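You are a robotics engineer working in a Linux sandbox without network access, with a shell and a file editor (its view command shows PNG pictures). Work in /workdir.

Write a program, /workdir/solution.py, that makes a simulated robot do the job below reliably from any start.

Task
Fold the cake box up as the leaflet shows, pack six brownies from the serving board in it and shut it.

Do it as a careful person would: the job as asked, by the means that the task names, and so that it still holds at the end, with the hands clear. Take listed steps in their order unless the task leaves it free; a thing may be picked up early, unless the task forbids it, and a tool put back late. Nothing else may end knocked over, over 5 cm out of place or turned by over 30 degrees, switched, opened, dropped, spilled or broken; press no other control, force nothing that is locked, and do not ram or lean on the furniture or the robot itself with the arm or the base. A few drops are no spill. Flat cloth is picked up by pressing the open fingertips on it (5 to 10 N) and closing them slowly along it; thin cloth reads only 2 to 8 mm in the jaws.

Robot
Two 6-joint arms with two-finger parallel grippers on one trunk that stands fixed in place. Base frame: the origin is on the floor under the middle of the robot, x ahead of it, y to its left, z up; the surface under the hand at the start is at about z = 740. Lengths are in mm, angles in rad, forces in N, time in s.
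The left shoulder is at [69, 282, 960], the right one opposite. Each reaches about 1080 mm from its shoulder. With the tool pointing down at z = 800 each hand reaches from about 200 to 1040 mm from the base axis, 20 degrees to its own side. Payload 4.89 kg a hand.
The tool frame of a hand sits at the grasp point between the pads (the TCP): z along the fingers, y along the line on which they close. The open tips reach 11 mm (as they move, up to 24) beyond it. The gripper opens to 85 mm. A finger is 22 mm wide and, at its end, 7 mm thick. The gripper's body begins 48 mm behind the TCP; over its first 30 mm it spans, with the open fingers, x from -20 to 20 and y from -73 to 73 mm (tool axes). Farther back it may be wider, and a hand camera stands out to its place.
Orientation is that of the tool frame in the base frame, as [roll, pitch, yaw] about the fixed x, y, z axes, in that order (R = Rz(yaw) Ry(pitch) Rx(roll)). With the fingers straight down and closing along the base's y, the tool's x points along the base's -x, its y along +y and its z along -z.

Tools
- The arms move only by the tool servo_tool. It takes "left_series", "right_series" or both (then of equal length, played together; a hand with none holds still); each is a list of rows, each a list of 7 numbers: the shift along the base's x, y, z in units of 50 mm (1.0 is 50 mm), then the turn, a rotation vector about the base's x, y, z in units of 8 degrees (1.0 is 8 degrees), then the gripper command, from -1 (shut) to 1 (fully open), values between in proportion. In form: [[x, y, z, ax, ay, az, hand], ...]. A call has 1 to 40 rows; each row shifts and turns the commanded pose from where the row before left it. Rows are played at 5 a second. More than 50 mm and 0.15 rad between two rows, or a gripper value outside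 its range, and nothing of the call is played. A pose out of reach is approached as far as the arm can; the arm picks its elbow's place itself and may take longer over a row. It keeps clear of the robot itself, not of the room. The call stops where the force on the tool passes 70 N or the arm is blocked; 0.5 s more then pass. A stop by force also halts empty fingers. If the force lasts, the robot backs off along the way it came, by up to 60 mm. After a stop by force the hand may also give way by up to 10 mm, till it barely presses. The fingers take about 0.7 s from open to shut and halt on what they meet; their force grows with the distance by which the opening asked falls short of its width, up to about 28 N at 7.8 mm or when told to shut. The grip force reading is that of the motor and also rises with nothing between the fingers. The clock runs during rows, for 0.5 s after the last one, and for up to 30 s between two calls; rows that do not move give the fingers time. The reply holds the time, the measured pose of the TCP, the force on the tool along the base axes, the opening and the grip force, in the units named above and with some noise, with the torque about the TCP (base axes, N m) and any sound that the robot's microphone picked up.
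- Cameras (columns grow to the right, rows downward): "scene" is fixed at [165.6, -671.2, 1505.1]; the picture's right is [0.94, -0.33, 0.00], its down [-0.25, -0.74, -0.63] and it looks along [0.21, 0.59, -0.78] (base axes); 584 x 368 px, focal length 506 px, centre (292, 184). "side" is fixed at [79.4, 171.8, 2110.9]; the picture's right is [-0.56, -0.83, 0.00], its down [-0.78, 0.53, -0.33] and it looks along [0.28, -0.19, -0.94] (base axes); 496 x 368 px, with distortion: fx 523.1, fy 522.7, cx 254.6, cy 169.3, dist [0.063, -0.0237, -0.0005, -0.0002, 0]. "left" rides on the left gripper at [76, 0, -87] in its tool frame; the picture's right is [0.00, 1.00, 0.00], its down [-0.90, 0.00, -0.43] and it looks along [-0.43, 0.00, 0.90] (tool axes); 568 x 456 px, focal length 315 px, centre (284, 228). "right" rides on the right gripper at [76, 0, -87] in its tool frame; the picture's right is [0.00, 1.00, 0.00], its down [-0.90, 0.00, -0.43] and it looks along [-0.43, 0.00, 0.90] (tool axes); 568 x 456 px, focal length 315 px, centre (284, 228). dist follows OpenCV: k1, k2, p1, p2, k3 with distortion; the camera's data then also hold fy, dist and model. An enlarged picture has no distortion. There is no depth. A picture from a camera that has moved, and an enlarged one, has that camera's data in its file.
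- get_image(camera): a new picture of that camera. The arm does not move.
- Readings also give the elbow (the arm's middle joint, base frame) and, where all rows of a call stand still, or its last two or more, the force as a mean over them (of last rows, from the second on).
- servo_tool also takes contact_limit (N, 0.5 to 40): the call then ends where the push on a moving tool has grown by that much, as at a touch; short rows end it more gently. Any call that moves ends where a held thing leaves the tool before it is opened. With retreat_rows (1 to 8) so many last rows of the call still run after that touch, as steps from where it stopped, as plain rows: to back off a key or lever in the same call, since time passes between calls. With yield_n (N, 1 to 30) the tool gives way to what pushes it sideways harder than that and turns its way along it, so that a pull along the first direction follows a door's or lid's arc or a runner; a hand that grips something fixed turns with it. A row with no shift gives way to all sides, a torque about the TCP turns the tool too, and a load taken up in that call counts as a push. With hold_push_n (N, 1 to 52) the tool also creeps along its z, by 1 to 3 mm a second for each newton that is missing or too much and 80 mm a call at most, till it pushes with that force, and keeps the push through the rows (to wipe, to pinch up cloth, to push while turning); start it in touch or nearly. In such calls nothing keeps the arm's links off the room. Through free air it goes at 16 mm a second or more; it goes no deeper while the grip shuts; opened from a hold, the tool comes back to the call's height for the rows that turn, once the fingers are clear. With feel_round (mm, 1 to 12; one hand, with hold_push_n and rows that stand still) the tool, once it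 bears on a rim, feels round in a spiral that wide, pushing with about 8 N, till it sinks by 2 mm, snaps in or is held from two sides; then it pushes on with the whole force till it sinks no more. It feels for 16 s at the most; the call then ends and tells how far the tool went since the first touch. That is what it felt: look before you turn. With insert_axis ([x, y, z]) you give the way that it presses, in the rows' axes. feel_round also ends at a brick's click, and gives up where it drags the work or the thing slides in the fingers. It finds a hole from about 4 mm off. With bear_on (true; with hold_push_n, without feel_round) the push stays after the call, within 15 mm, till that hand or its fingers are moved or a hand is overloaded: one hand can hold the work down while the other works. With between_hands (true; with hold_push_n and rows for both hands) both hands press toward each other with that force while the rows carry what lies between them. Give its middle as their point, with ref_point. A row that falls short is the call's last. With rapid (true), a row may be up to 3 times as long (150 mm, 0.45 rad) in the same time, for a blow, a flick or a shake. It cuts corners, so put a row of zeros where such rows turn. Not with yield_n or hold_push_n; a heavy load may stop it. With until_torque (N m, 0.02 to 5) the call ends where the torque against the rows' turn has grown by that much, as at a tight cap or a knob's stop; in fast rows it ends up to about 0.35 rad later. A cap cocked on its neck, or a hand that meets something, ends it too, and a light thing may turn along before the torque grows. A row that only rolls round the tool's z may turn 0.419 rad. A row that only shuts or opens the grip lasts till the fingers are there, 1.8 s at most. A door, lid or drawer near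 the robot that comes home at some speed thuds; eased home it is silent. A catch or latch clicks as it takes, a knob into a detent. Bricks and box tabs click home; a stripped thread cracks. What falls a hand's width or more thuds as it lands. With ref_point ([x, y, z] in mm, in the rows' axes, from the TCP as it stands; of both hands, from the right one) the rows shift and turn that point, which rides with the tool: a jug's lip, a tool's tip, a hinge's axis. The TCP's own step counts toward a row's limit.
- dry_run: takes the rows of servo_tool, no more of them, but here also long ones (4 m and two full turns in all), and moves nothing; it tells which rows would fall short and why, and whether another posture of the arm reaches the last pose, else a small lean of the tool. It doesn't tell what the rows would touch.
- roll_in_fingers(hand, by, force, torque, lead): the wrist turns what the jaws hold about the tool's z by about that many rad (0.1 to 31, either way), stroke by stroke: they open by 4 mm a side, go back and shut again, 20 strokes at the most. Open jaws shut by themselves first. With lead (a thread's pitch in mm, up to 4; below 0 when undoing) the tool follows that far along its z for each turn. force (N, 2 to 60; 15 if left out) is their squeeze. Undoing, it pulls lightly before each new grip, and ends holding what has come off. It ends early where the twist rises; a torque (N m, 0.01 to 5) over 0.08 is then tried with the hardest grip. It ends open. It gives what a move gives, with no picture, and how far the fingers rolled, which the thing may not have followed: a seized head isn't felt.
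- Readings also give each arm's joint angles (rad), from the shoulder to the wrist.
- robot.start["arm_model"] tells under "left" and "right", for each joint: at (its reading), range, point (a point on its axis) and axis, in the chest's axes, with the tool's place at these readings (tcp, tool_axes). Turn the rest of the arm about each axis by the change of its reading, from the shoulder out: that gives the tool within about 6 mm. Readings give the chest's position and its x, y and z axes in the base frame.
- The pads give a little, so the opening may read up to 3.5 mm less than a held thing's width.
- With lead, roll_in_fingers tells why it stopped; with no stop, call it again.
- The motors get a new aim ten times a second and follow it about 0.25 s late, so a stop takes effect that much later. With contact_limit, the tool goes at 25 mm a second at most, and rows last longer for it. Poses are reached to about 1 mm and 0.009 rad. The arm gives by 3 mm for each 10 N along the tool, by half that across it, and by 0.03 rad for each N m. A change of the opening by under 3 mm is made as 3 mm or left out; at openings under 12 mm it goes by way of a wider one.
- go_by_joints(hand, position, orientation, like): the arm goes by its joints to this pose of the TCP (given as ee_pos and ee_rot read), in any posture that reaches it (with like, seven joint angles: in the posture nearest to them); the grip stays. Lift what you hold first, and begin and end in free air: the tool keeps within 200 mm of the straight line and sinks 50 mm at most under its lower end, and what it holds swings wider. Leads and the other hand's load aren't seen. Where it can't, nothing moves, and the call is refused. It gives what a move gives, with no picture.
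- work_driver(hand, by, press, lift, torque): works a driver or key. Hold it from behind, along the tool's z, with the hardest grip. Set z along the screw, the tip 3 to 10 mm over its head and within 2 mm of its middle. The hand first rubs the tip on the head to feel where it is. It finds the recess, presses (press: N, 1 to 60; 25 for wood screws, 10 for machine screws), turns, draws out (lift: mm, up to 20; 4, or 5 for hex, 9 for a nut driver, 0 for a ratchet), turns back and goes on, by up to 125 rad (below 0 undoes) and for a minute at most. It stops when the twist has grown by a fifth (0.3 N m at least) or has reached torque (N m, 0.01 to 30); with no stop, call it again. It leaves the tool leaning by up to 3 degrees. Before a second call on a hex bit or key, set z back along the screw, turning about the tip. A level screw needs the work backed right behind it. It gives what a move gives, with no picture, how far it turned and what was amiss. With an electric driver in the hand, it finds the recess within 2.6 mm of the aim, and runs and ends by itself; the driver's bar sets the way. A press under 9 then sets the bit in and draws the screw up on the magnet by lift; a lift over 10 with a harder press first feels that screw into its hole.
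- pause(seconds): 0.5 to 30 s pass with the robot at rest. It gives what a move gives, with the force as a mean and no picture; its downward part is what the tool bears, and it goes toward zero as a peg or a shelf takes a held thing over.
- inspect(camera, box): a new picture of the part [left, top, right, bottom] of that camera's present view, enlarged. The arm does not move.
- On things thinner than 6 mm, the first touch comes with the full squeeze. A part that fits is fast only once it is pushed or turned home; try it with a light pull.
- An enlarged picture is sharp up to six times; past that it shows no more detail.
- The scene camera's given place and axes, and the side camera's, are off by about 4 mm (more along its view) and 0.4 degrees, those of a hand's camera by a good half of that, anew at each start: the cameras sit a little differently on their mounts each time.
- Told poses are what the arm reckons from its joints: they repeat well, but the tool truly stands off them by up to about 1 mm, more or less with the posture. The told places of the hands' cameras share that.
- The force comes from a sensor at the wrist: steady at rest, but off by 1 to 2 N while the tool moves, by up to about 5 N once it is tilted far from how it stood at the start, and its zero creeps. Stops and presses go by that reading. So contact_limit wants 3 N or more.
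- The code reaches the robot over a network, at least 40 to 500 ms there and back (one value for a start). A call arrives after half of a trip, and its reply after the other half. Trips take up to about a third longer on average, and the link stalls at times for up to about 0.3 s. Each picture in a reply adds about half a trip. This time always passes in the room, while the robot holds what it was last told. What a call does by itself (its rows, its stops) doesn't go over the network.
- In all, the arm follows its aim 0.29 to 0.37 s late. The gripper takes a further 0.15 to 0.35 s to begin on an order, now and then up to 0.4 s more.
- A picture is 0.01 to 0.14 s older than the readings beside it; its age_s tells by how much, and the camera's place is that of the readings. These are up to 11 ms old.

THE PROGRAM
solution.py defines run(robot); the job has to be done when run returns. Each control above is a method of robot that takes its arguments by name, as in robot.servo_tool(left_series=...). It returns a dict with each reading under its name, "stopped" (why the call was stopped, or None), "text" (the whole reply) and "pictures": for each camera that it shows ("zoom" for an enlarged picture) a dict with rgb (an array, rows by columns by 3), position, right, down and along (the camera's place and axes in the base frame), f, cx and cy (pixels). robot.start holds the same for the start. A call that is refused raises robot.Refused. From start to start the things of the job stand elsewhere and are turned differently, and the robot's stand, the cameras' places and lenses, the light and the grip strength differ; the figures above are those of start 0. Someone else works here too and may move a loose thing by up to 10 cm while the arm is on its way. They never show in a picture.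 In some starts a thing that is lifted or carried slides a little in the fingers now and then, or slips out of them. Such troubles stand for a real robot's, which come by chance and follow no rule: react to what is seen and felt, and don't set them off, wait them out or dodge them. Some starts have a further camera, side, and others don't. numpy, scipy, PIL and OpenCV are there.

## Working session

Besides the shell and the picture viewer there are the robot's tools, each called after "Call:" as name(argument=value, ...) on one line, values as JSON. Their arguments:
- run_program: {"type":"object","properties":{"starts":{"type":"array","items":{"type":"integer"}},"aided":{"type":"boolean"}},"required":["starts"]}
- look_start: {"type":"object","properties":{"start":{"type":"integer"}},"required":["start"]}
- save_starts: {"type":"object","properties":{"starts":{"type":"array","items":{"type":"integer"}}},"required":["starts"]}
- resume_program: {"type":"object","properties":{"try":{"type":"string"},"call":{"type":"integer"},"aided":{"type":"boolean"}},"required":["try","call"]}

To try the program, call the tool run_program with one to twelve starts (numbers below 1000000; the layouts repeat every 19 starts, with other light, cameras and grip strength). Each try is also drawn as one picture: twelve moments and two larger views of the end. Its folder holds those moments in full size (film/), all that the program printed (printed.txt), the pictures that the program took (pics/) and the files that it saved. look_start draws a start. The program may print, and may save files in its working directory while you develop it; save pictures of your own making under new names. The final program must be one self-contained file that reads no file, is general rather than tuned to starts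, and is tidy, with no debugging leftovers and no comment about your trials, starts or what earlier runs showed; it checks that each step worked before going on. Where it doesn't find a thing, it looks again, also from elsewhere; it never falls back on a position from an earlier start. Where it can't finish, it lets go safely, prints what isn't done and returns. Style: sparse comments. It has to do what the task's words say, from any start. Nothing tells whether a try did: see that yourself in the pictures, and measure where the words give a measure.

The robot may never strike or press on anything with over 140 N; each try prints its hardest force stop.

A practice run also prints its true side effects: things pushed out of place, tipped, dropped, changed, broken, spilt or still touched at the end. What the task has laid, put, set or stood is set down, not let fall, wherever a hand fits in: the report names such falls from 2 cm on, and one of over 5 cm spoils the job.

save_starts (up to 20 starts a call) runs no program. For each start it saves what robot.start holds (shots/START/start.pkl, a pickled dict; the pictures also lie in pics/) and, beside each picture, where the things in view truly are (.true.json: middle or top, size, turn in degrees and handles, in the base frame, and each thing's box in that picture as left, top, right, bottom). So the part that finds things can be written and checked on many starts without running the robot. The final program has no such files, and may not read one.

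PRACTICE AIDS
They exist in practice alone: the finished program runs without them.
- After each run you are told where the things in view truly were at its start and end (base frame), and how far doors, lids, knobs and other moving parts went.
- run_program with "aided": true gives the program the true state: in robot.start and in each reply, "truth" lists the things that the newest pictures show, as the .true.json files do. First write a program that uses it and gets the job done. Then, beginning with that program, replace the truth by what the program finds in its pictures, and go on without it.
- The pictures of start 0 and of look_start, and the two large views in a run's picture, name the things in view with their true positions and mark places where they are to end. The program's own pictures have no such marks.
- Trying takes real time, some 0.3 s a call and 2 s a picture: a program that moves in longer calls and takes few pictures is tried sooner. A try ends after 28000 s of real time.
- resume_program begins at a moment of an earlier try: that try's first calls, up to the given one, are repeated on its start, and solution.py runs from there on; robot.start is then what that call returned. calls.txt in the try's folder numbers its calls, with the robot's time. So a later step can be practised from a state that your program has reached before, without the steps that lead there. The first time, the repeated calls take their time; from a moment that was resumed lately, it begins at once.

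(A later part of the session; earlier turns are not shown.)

```bash
cd /workdir; awk 'length>110 {print FILENAME": "FNR": "length}' dev/p1.py dev/p2.py; ls runs | tail -12; for s in 17 22; do echo == $s; grep -v "^rim\b" runs/097_start$s/log.txt | cut -c1-160 | tail -70; done
```

```text
dev/p1.py: 91: 113
dev/p1.py: 235: 111
dev/p1.py: 413: 112
dev/p2.py: 16: 112
dev/p2.py: 60: 115
dev/p2.py: 66: 111
dev/p2.py: 91: 111
dev/p2.py: 131: 117
dev/p2.py: 138: 112
dev/p2.py: 171: 111
dev/p2.py: 172: 114
dev/p2.py: 212: 111
dev/p2.py: 231: 113
dev/p2.py: 243: 126
dev/p2.py: 258: 112
dev/p2.py: 335: 112
dev/p2.py: 336: 111
dev/p2.py: 352: 116
dev/p2.py: 420: 117
dev/p2.py: 519: 115
dev/p2.py: 571: 111
dev/p2.py: 578: 113
dev/p2.py: 579: 120
dev/p2.py: 583: 119
dev/p2.py: 617: 114
094_start38
094_start40
094_start49
094_start50
095_start49
096_start40
097_start10
097_start13
097_start16
097_start17
097_start19
097_start22
== 17
    258 l [-46.7 -27.2   6.8] w45.9 g0.1 [ 0. -0.  0.] fw=89 inw=100 Lbe=81 Lfe=90 Ls=88 Rfe=90 Rs=88 wtop=78
    259 l [-46.2 -27.1  66.6] w45.9 g0.1 [ 0.  0. -0.] fw=89 inw=100 Lbe=81 Lfe=90 Ls=88 Rfe=90 Rs=88 wtop=78
  loc 261 l [ 0.5 -0.1] 0.1 f26 fw=89 inw=100 Lbe=81 Lfe=90 Ls=88 Rfe=90 Rs=88 wtop=78
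  plan left 0 3 [-186.5  152.8    0. ]
    264 l [-187.1  154.4   86.9] w52.0 g0.1 [ 1.  0. -0.] bw=32 Lbe=81 Llidwg=93 Ls=88 lid=-1 lidflap=48
    266 l [-186.7  154.6   40.1] w52.0 g0.1 [1. 0. 0.] bw=32 Lbe=81 Llidwg=93 Ls=88 lid=-1 lidflap=48
    267 l [-187.1  154.3   10. ] w52.0 g0.1 [ 0. -0.  0.] bw=32 Lbe=81 Llidwg=93 Ls=88 lid=-1 lidflap=48
  STOP 268 stopped in row 8 (left hand): the held thing left the tool; the commanded pose is now the measured one
    268 l [-187.4  154.3    9.8] w37.7 g0.0 [ 0.  0. -0.] bw=32 Lbe=81 Llidwg=93 Ls=88 lid=-1 lidflap=48
    270 l [45.8 31.1 53.4] w37.7 g0.1 [-0.  0. -0.] bw=32 fw=89 inw=100 Lbe=81 Rbe=81 Rfe=90 Rs=88 wtop=78
  rimcheck 22 23
    272 l [45.7 31.1  7.8] w37.7 g0.0 [ 0. -0.  0.] bw=32 fw=89 inw=100 Lbe=81 Rbe=81 Rfe=90 Rs=88 wtop=78
    273 l [45.7 31.1  8.7] w46.2 g0.0 [ 0. -0.  0.] bw=32 fw=89 inw=100 Lbe=81 Rbe=81 Rfe=90 Rs=88 wtop=78
    274 l [46.3 31.1 69. ] w46.2 g0.0 [ 0. -0. -0.] bw=32 fw=89 inw=100 Lbe=81 Rbe=81 Rfe=90 Rs=88 wtop=78
  loc 276 l [ 0.5 -0.2] 0.1 f21 fw=89 inw=100 Lbe=81 Lfe=90 Ls=88 Rfe=90 Rs=88 wtop=78
  plan left 0 -2 [-186.4  225.2    0. ]
    279 l [-186.4  225.6   89.9] w52.0 g0.1 [ 0. -0. -0.] bw=32 Lbe=81 Llidwg=93 Ls=88 lid=-1 lidflap=48
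    281 l [-186.6  225.3   42.8] w52.0 g0.1 [0. 0. 0.] bw=32 Lbe=81 Llidwg=93 Ls=88 lid=-1 lidflap=48
    282 l [-187.   225.4   11.9] w52.0 g0.1 [0. 0. 0.] bw=32 Lbe=81 Llidwg=93 Ls=88 lid=-1 lidflap=48
    283 l [-187.   225.    12.2] w36.4 g1.3 [0. 0. 1.] bw=32 Lbe=81 Llidwg=93 Ls=88 lid=-1 lidflap=48
    285 l [46.5 31.5 52.4] w36.4 g0.8 [-0.  0. -1.] bw=32 fw=89 inw=100 Lbe=81 Rbe=81 Rfe=90 Rs=88 wtop=78
  rimcheck 21 22
    287 l [46.  31.6  7.5] w36.4 g1.1 [0. 0. 0.] bw=32 fw=89 inw=100 Lbe=81 Rbe=81 Rfe=90 Rs=88 wtop=78
    288 l [46.  31.6  8.4] w46.2 g0.1 [0. 0. 1.] bw=32 fw=89 inw=100 Lbe=81 Rbe=81 Rfe=90 Rs=88 wtop=78
    289 l [46.2 31.8 68.4] w46.2 g0.0 [ 0. -0. -0.] bw=32 fw=89 inw=100 Lbe=81 Rbe=81 Rfe=90 Rs=88 wtop=78
  loc 291 l [0.3 0. ] 0.1 f19 fw=89 inw=100 Lbe=81 Lfe=90 Ls=88 Rfe=90 Rs=88 wtop=78
  plan left 0 -1 [-186.7  297.5    0. ]
    294 l [-186.1  297.9   89. ] w52.4 g0.0 [ 0. -0. -0.] bw=32 Lbe=81 Llidwg=93 lid=-1 lidflap=48 Rlidwg=93
    296 l [-186.5  297.8   42. ] w52.4 g0.0 [-0.  0.  0.] bw=32 Lbe=81 Llidwg=93 lid=-1 lidflap=48 Rlidwg=93
    297 l [-186.2  297.8   11.4] w52.4 g0.0 [0. 0. 0.] bw=32 Lbe=81 Llidwg=93 lid=-1 lidflap=48 Rlidwg=93
    298 l [-186.2  297.7   11.4] w36.7 g1.2 [-0. -0.  1.] bw=32 Lbe=81 Llidwg=93 lid=-1 lidflap=48 Rlidwg=93
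    300 l [ 0.5 31.3 51.8] w36.7 g1.1 [-0. -0. -0.] bw=32 fw=89 inw=100 Lbe=81 Ls=88 Rbe=81 Rs=88 wtop=78
  rimcheck 21 22
    302 l [ 0.5 31.6  7.1] w36.7 g0.5 [-0. -0.  0.] bw=32 fw=89 inw=100 Lbe=81 Ls=88 Rbe=81 Rs=88 wtop=78
    303 l [ 0.5 31.6  8. ] w45.6 g0.0 [ 0. -0.  1.] bw=32 fw=89 inw=100 Lbe=81 Ls=88 Rbe=81 Rs=88 wtop=78
    304 l [ 0.4 31.6 67.8] w45.6 g0.1 [ 0. -0. -1.] bw=32 fw=89 inw=100 Lbe=81 Ls=88 Rbe=81 Rs=88 wtop=78
  loc 306 l [0.2 0. ] 0.1 f18 fw=89 inw=100 Lbe=81 Lfe=90 Ls=88 Rfe=90 Rs=88 wtop=78
  plan left 0 3 [-187.4  153.4    0. ]
    312 l [-187.3  153.8   88.4] w51.7 g0.1 [ 1.  0. -0.] bw=32 Lbe=81 Llidwg=93 Ls=88 lid=-1 lidflap=48
    314 l [-187.3  153.5   41.6] w51.7 g0.0 [0. 0. 0.] bw=32 Lbe=81 Llidwg=93 Ls=88 lid=-1 lidflap=48
    315 l [-186.9  153.1   10.4] w51.7 g0.1 [-0. -0.  0.] bw=32 Lbe=81 Llidwg=93 Ls=88 lid=-1 lidflap=48
    316 l [-186.8  153.    11.1] w34.7 g1.0 [ 0.  0. -0.] bw=32 Lbe=81 Llidwg=93 Ls=88 lid=-1 lidflap=48
    318 l [-45.9  30.8  51. ] w34.7 g1.5 [-0.  0.  0.] bw=32 fw=89 inw=100 Lbe=81 Lfe=90 Ls=88 Rbe=81 wtop=78
  rimcheck 12 13
    320 l [-45.7  31.    6.2] w34.7 g1.2 [ 0. -0.  0.] bw=32 fw=89 inw=100 Lbe=81 Lfe=90 Ls=88 Rbe=81 wtop=78
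    321 l [-45.7  31.    7.1] w45.9 g0.1 [ 0. -0.  0.] bw=32 fw=89 inw=100 Lbe=81 Lfe=90 Ls=88 Rbe=81 wtop=78
    322 l [-46.1  31.1  67.1] w45.9 g0.0 [-0.  0. -1.] bw=32 fw=89 inw=100 Lbe=81 Lfe=90 Ls=88 Rbe=81 wtop=78
  loc 324 l [ 0.4 -0. ] 0.1 f27 fw=89 inw=100 Lbe=81 Lfe=90 Ls=88 Rfe=90 Rs=88 wtop=78
DONE 6 packing call 324 t791 fw=89 inw=100 Lbe=81 Lfe=90 Ls=88 Rfe=90 Rs=88 wtop=78
  loc 331 r [-0.5 -1.3] -0.1 f22 fw=89 inw=88 Lbe=81 Lfe=90 Ls=89 Rfe=90 Rs=89 wtop=91
    334 r [  0.2  95.  186.2] w0.0 g20.5 [2. 0. 1.] fw=89 inw=87 Lfe=90 lid=7 lidflap=48 Rfe=90 Rlidwg=93 wtop=92
    335 r [ -0.4  24.9 154. ] w0.0 g20.7 [2. 0. 2.] fw=89 inw=87 Lfe=90 lid=28 lidflap=48 Rfe=90 Rlidwg=93 wtop=92
    336 r [-0.6 69.7 49.9] w82.3 g1.2 [ 2. -1.  4.] bw=91 fw=89 inw=86 Lfe=90 lid=56 Rbe=90 Rfe=90 wtop=93
    337 l [  -1.5 -138.4  119.9] w0.0 g23.4 [ 1. -0. -1.] bw=91 Lbe=90 Llidwg=93 lid=57 lidflap=48 Rbe=90 Rlidwg=93 wtop=93
    338 l [  -1.5 -138.4  119.8] w0.0 g23.6 [ 1. -0. -1.] bw=91 Lbe=90 Llidwg=93 lid=57 lidflap=48 Rbe=90 Rlidwg=93 wtop=93
    339 r [-0.6 58.7 44.5] w68.0 g0.7 [1. 0. 2.] bw=91 Lbe=90 Llidwg=93 lid=66 lidflap=48 Rbe=90 Rlidwg=93 Rs=89
    340 l [  0.3 -59.  104.1] w54.4 g0.2 [-0.  0.  0.] bw=91 Lbe=90 Llidwg=93 lid=65 lidflap=48 Rbe=90 Rlidwg=93 wtop=92
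    342 l [  0.6 -63.7  86.4] w51.3 g0.4 [ 1. -0.  1.] bw=89 fw=89 inw=86 Lbe=89 lid=71 lidflap=54 Rbe=89 wtop=92
    343 l [  0.6 -62.6  80.6] w49.0 g0.5 [-0. -1.  1.] bw=86 fw=89 inw=86 Lbe=89 lid=76 lidflap=60 Rbe=89 wtop=92
    344 l [  0.2 -59.5  77.6] w43.9 g1.5 [ 0. -3.  1.] bw=84 fw=89 inw=86 Lbe=89 lid=78 lidflap=76 Rbe=89 wtop=92
    345 l [  0.1 -55.1  76.3] w32.6 g3.2 [ 1. -4.  1.] bw=84 fw=89 inw=86 Lbe=89 lid=78 lidflap=103 Rbe=89 wtop=92
    347 l [ -0.1 -56.9  65.6] w30.3 g2.7 [ 1. -5.  2.] bw=85 fw=89 inw=86 Lbe=89 lid=82 lidflap=107 Rbe=89 wtop=92
    348 l [  0.2 -58.2  55.7] w29.9 g3.2 [-0. -4.  1.] bw=86 fw=89 inw=86 Lbe=89 lid=85 lidflap=107 Rbe=89 wtop=92
    349 l [ -0.1 -74.3  60.3] w60.5 g0.1 [0. 0. 0.] bw=86 fw=89 inw=86 Lbe=89 lid=86 lidflap=88 Rbe=89 wtop=92
    350 l [  0.4 -75.6  37.2] w60.5 g0.9 [-0. -0.  1.] bw=87 fw=89 inw=86 Lfe=90 lid=94 lidflap=85 Rfe=90 wtop=92
    351 l [  0.2 -75.6  78.8] w60.5 g0.0 [ 0. -0. -0.] bw=87 fw=89 inw=86 Lbe=89 lid=94 lidflap=85 Rbe=89 wtop=92
    352 r [-0.1 65.9 45.3] w78.9 g0.0 [1. 0. 1.] bw=87 fw=89 inw=86 Lbe=89 lid=94 lidflap=85 Rbe=89 wtop=92
    353 r [  0.   65.8 124.6] w78.9 g0.0 [ 1. -0.  1.] bw=87 fw=89 inw=86 Lfe=90 lid=94 lidflap=85 Rfe=90 wtop=92
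  shut? True 1.67
LAST 7 shutting call 360 t884 Rfe=90 Rlidwg=92 Rs=89
== 22
    274 l [-45.6 -28.7  68.4] w46.4 g0.0 [ 0. -0.  0.] fw=89 inw=100 Lbe=81 Lfe=90 Ls=88 Rfe=90 Rs=89 wtop=78
  loc 276 l [-1.3  0.9] -0.1 f30 fw=89 inw=100 Lbe=81 Lfe=90 Ls=88 Rfe=90 Rs=89 wtop=78
  plan left 0 -3 [-191.7  223.7    0. ]
    279 l [-191.7  223.9   89.4] w51.8 g0.0 [ 0. -0.  0.] bw=32 Lbe=81 Llidwg=94 Ls=88 lid=-1 lidflap=48
    281 l [-192.2  223.8   42.8] w51.8 g0.0 [ 0. -0.  1.] bw=32 Lbe=81 Llidwg=94 Ls=88 lid=-1 lidflap=48
    282 l [-192.3  223.6   12.8] w51.8 g0.0 [ 0. -0.  1.] bw=32 Lbe=81 Llidwg=94 Ls=88 lid=-1 lidflap=48
  STOP 283 stopped in row 8 (left hand): the held thing left the tool; the commanded pose is now the measured one
    283 l [-191.8  224.    12.7] w43.5 g1.7 [ 0. -0.  0.] bw=32 Lbe=81 Llidwg=94 Ls=88 lid=-1 lidflap=48
    285 l [-46.2 -29.   52.7] w35.8 g1.0 [-0. -0.  0.] fw=89 inw=100 Lbe=81 Lfe=90 Ls=88 Rfe=90 Rs=89 wtop=78
  rimcheck 32 33
    287 l [-46.8 -29.2   8. ] w35.8 g0.9 [-0. -0.  0.] fw=89 inw=100 Lbe=81 Lfe=90 Ls=88 Rfe=90 Rs=89 wtop=78
    288 l [-46.8 -29.2   9. ] w46.1 g0.1 [ 0. -0.  1.] fw=89 inw=100 Lbe=81 Lfe=90 Ls=88 Rfe=90 Rs=89 wtop=78
    289 l [-46.3 -29.   68.9] w46.1 g0.1 [-0. -0. -0.] fw=89 inw=100 Lbe=81 Lfe=90 Ls=88 Rfe=90 Rs=89 wtop=78
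  loc 291 l [-0.9  0.9] -0.2 f28 fw=89 inw=100 Lbe=81 Lfe=90 Ls=88 Rfe=90 Rs=89 wtop=78
  plan left 0 0 [-192.   296.1    0. ]
    294 l [-193.   296.2   89. ] w52.5 g0.0 [ 0. -0.  0.] bw=32 Lbe=81 Llidwg=94 lid=-1 lidflap=48 Rlidwg=94
    296 l [-193.1  295.2   42.8] w52.5 g0.0 [ 0. -0.  1.] bw=32 Lbe=81 Llidwg=94 lid=-1 lidflap=48 Rlidwg=94
    297 l [-193.3  295.2   12. ] w52.5 g0.1 [ 0. -0.  1.] bw=32 Lbe=81 Llidwg=94 lid=-1 lidflap=48 Rlidwg=94
    298 l [-193.1  295.5   12.1] w35.8 g1.1 [ 0. -0.  0.] bw=32 Lbe=81 Llidwg=94 lid=-1 lidflap=48 Rlidwg=94
    300 l [46.2 31.8 51.9] w35.8 g1.4 [-0. -0.  0.] bw=32 fw=89 inw=100 Lbe=81 Rbe=83 Rfe=90 Rs=89 wtop=78
  rimcheck 19 19
    302 l [45.6 31.5  7.2] w35.8 g0.8 [-0. -0.  1.] bw=32 fw=89 inw=100 Lbe=81 Rbe=83 Rfe=90 Rs=89 wtop=78
    303 l [45.6 31.5  8.1] w46.1 g0.1 [ 0. -0.  1.] bw=32 fw=89 inw=100 Lbe=81 Rbe=83 Rfe=90 Rs=89 wtop=78
    304 l [46.  31.8 67.9] w46.1 g0.0 [ 0. -0.  0.] bw=32 fw=89 inw=100 Lbe=81 Rbe=83 Rfe=90 Rs=89 wtop=78
  loc 306 l [-1.2  0.9] -0.2 f28 fw=89 inw=100 Lbe=81 Lfe=90 Ls=88 Rfe=90 Rs=89 wtop=78
  plan left 0 3 [-195.6  -65.8    0. ]
    312 l [-195.7  -65.4   88.4] w51.8 g0.1 [ 0. -0.  0.] fw=89 inw=100 Lbe=81 Lfe=90 Ls=88 Rfe=90 wtop=78
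    314 l [-196.2  -63.9   41.6] w51.8 g0.1 [-0. -0.  1.] fw=89 inw=100 Lbe=81 Lfe=90 Ls=88 Rfe=90 wtop=78
    315 l [-196.2  -64.1   11.6] w51.8 g0.2 [ 0. -1.  1.] fw=89 inw=100 Lbe=81 Lfe=90 Ls=88 Rfe=90 wtop=78
  STOP 316 stopped in row 8 (left hand): the held thing left the tool; the commanded pose is now the measured one
    316 l [-196.5  -64.3   11. ] w35.8 g0.1 [ 0. -0.  1.] fw=89 inw=100 Lbe=81 Lfe=90 Ls=88 Rfe=90 wtop=78
    318 l [ 0.4 31.2 52.7] w36.5 g0.6 [-0. -0.  0.] bw=32 fw=89 inw=100 Lbe=81 Ls=88 Rbe=83 Rs=89 wtop=78
  rimcheck 19 22
    320 l [-0.2 31.2  7.8] w36.5 g1.0 [ 1. -0.  1.] bw=32 fw=89 inw=100 Lbe=81 Ls=88 Rbe=83 Rs=89 wtop=78
    321 l [-0.2 31.2  8.7] w46.4 g0.1 [ 1. -0.  1.] bw=32 fw=89 inw=100 Lbe=81 Ls=88 Rbe=83 Rs=89 wtop=78
    322 l [ 1.  31.7 68.9] w46.4 g0.1 [-0. -0. -0.] bw=32 fw=89 inw=100 Lbe=81 Ls=88 Rbe=83 Rs=89 wtop=78
  loc 324 l [-0.9  1.3] -0.2 f27 fw=89 inw=100 Lbe=81 Lfe=90 Ls=88 Rfe=90 Rs=89 wtop=78
  plan left 0 5 [-186.1  137.5    0. ]
    327 l [-185.8  137.8   89.7] w52.5 g0.0 [ 0. -0.  0.] bw=32 Lbe=81 Llidwg=94 Ls=88 lid=-1 lidflap=48
    329 l [-185.7  138.7   42.2] w52.5 g0.1 [ 0. -0.  1.] bw=32 Lbe=81 Llidwg=94 Ls=88 lid=-1 lidflap=48
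    330 l [-186.   138.2   12. ] w52.5 g0.1 [ 0. -0.  1.] bw=32 Lbe=81 Llidwg=94 Ls=88 lid=-1 lidflap=48
    331 l [-185.9  138.3   12.3] w36.5 g0.0 [ 0. -0.  1.] bw=32 Lbe=81 Llidwg=94 Ls=88 lid=-1 lidflap=48
    333 l [-45.5  30.8  51.8] w36.8 g1.0 [-0. -0.  0.] bw=32 fw=89 inw=100 Lbe=81 Lfe=90 Ls=88 Rbe=83 wtop=78
  rimcheck 10 11
    335 l [-45.7  30.7   7.2] w36.8 g0.6 [ 0. -0.  1.] bw=32 fw=89 inw=100 Lbe=81 Lfe=90 Ls=88 Rbe=83 wtop=78
    336 l [-45.7  30.7   8.1] w45.4 g0.0 [ 0. -0.  1.] bw=32 fw=89 inw=100 Lbe=81 Lfe=90 Ls=88 Rbe=83 wtop=78
    337 l [-45.3  31.   68. ] w45.4 g0.0 [-0. -0. -0.] bw=32 fw=89 inw=100 Lbe=81 Lfe=90 Ls=88 Rbe=83 wtop=78
  loc 339 l [-0.9  1. ] -0.2 f27 fw=89 inw=100 Lbe=81 Lfe=90 Ls=88 Rfe=90 Rs=89 wtop=78
DONE 6 packing call 339 t886 fw=89 inw=100 Lbe=81 Lfe=90 Ls=88 Rfe=90 Rs=89 wtop=78
  loc 346 r [-2.2  0.7] -0.1 f21 fw=89 inw=90 Lfe=90 Ls=89 Rbe=83 Rfe=90 Rs=89 wtop=89
    349 r [  0.3  96.9 185.9] w0.0 g17.7 [-3.  1. -2.] fw=89 inw=88 Lfe=90 lid=7 lidflap=48 Rfe=90 Rlidwg=94 wtop=91
    350 r [  0.9  26.3 154.1] w0.0 g17.8 [-2.  0. -2.] fw=89 inw=88 Lfe=90 lid=28 lidflap=48 Rfe=90 Rlidwg=94 wtop=91
    351 r [ 0.5 72.1 50. ] w82.6 g1.3 [-3. -0. -0.] bw=91 fw=89 inw=88 Lfe=90 lid=55 Rbe=90 Rfe=90 wtop=91
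    352 l [  -0.8 -137.1  118.8] w0.0 g19.4 [-1.  1.  0.] bw=91 Lbe=90 Llidwg=94 lid=55 lidflap=48 Rbe=90 Rlidwg=94 wtop=91
    353 l [  -0.8 -137.2  118.8] w0.0 g19.3 [-1.  1.  0.] bw=91 Lbe=90 Llidwg=94 lid=55 lidflap=48 Rbe=90 Rlidwg=94 wtop=91
    354 r [ 0.5 61.3 44.5] w68.8 g0.6 [-4.  1. -2.] bw=91 Lbe=90 Llidwg=94 lid=64 lidflap=48 Rbe=90 Rlidwg=94 Rs=89
    355 l [ -0.1 -59.  104.4] w54.7 g0.1 [ 0. -0.  0.] bw=91 Lbe=90 Llidwg=94 lid=63 lidflap=48 Rbe=90 Rlidwg=94 wtop=91
    357 l [ -0.5 -64.1  86.4] w51.8 g0.5 [ 0. -1.  1.] bw=90 fw=89 inw=88 Lbe=90 lid=70 lidflap=54 Rbe=90 wtop=91
    358 l [ -0.3 -62.6  81. ] w49.3 g0.2 [-0. -0.  1.] bw=86 fw=89 inw=88 Lbe=89 lid=76 lidflap=56 Rbe=89 wtop=91
    359 l [ -0.9 -59.6  78.7] w44.2 g0.7 [ 0. -1.  2.] bw=85 fw=89 inw=88 Lbe=89 lid=78 lidflap=69 Rbe=89 wtop=91
    360 l [ -0.5 -55.4  76.2] w33.6 g2.1 [-0. -3.  2.] bw=85 fw=89 inw=88 Lbe=89 lid=78 lidflap=91 Rbe=89 wtop=91
    362 l [ -0.2 -56.9  66.1] w31.4 g3.1 [-1. -4.  3.] bw=85 fw=89 inw=88 Lbe=89 lid=82 lidflap=94 Rbe=89 wtop=91
    363 l [ -0.3 -57.9  55.9] w30.7 g3.3 [ 0. -4.  2.] bw=86 fw=89 inw=88 Lbe=89 lid=85 lidflap=95 Rbe=89 wtop=91
    364 l [ -0.4 -73.7  60.2] w60.5 g0.0 [0. 0. 0.] bw=86 fw=89 inw=88 Lbe=89 lid=85 lidflap=88 Rbe=89 wtop=91
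    365 l [ -0.8 -75.2  37.7] w60.5 g0.3 [-0. -1.  2.] bw=87 fw=89 inw=88 Lfe=90 lid=94 lidflap=86 Rfe=90 wtop=91
    366 l [ -0.4 -75.3  79.3] w60.5 g0.1 [ 0. -0.  0.] bw=87 fw=89 inw=88 Lbe=89 lid=94 lidflap=86 Rbe=89 wtop=91
    367 r [ 0.1 66.6 44.2] w79.7 g0.0 [-2. -0. -2.] bw=87 fw=89 inw=88 Lbe=89 lid=94 lidflap=86 Rbe=89 wtop=91
    368 r [  0.3  67.4 124.1] w79.7 g0.1 [-2. -1. -2.] bw=87 fw=89 inw=88 Lfe=90 lid=94 lidflap=86 Rfe=90 wtop=91
  shut? True 1.55
LAST 7 shutting call 375 t985 Rs=89
```

```bash
cd /workdir; cat dev/dbg.py | head -80; cat dev/smoke.py
```

```text
# ---- harness
np.set_printoptions(precision=1,suppress=True,linewidth=220)
import builtins
LOGF=open('log.txt','w')
def print(*a):
    builtins.print(*a,file=LOGF,flush=True)
    if VERBOSE or str(a[0])[:4] in('FAIL','LAST'): builtins.print(*a)
VERBOSE=False
SH={'left':'L','right':'R','side':'s','front':'f','back':'b','ear':'e','wall':'w','top':'top','inner':'in','lid':'lid','wing':'wg','flap':'flap'}
class Spy:
    def __init__(s,robot,n): s.r=robot; s.n=n; s.start=dict(robot.start); s.Refused=robot.Refused; s.T={}; s.now={}; s.br=[]; s.note(robot.start); s.maxf=0
    def note(s,r):
        t=r.get('truth')
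        if t:
            s.now={o['name']:o for o in t}; s.T.update(s.now); s.br=[o for o in t if o['name']=='brownie']
        s.last=r; s.t=r.get('time',s.__dict__.get('t',0))
    def __getattr__(s,k):
        def f(**a):
            r=getattr(s.r,k)(**a); s.n+=1; s.note(r)
            if r.get('stopped') and 'as much as was asked' not in r['stopped']: print('  STOP',s.n,r['stopped'][:110])
            for h in re.findall(r'heard:.*',r.get('text','')): print('  ',s.n,h[:60])
            return r
        return f
    def angles(s): return ' '.join('%s=%.0f'%(''.join(SH[w] for w in k[9:].split()),v['now']) for k,v in sorted(s.now.items()) if 'now' in v and 'cake' in k and abs(v['now'])>.5)
    def err(s,F):
        b=s.T.get('cake box')
        if not b: return ''
        c=np.array([*b['centre'][:2],740.]); d=F.from_base(c)[:2]+[0,86.6*(cos(b['tilt'])-1)]
        return '%s %.1f'%(d,wrap(b['yaw']+90-F.heading))
def after(cls,name,fn):
    old=getattr(cls,name)
    def new(self,*a,**k):
        r=old(self,*a,**k); fn(self,r,*a); return r
    setattr(cls,name,new)
after(Job,'locate',lambda j,r,h,e,*y:print('  loc',j.robot.n,h.name[0],j.robot.err(j.box),'f%.0f'%firmness(e,find_edges(r,j.box,e,2)[0]),j.robot.angles()))
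after(Job,'calibrate',lambda j,r,h,y:print('  cal',h.name[0],h.camera_error[:3],np.degrees(h.camera_error[3:])*10,j.robot.err(j.box)))
after(Job,'fold_panel',lambda j,r,*a:print('  panel',j.robot.n,r,j.robot.angles()))
after(Job,'fold_ear',lambda j,r,*a:print('  ear',j.robot.n,j.robot.angles()))
def fr(F): return (round(float(F.origin[0]),2),round(float(F.origin[1]),2),round(float(F.heading),2),int(F.side))
def state(j): return dict(box=fr(j.box),board=fr(j.board),headroom=j.headroom,err=[np.round(h.camera_error,5).tolist() for h in j.hands],hues=[np.round(h.wood_hues,3).tolist() for h in j.hands],aim=[[np.round(h.aim[0],2).tolist(),np.round(Rotation.from_matrix(h.aim[1]).as_rotvec(),5).tolist(),round(float(h.aim[2]),1)] for h in j.hands])
def run(robot):
    import traceback,json
    spy=Spy(robot,RESUME['call'] if RESUME else 0)
    if RESUME: spy.start.update(spy.pause(seconds=0.5)); spy.start['arm_model']=RESUME['arm']
    j=Job(spy)
    if RESUME:
        j.box,j.board,j.headroom=Frame(*RESUME['box']),Frame(*RESUME['board']),RESUME['headroom']
        j.front,j.rear=j.hands if j.box.side>0 else j.hands[::-1]
        for h,e in zip(j.hands,RESUME['err']): h.camera_error=np.array(e)
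        for h,e in zip(j.hands,RESUME.get('hues',[])): h.wood_hues=e
        for h,a in zip(j.hands,RESUME['aim'] or []): h.aim=(np.array(a[0]),rotation(a[1]),a[2])
    S={}
    try:
        for k,(name,step) in enumerate(j.steps()):
            if FIRST<=k<=LAST:
                step(); print('LAST' if k==LAST else 'DONE',k,name,'call',spy.n,'t%.0f'%spy.t,spy.angles()); S[k+1]=dict(state(j),call=spy.n,arm=spy.start['arm_model'])
    except Exception as e:
        print('FAIL',repr(e),'call',spy.n,spy.angles(),[(f.name,f.lineno) for f in traceback.extract_tb(e.__traceback__) if f.name not in('new','run')])
    json.dump(S,open('state.json','w'))
"""run solution.py against a dummy robot that replays the start; catches typos early"""
import pickle,runpy,os,json,numpy as np
os.chdir('/tmp')
class R:
    class Refused(Exception): pass
    def __init__(s):
        s.start=pickle.load(open('/workdir/shots/0/start.pkl','rb')); s.n=0
        s.start['truth']=[dict(name='cake box',centre=[374,-56,742],yaw=175,tilt=0)]
    def __getattr__(s,k):
        def f(**a):
            s.n+=1
            if s.n>12: raise s.Refused('smoke end')
            return dict(s.start,stopped=None,text='')
        return f
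runpy.run_path('/workdir/solution.py')['run'](R()); print('smoke ok')
```

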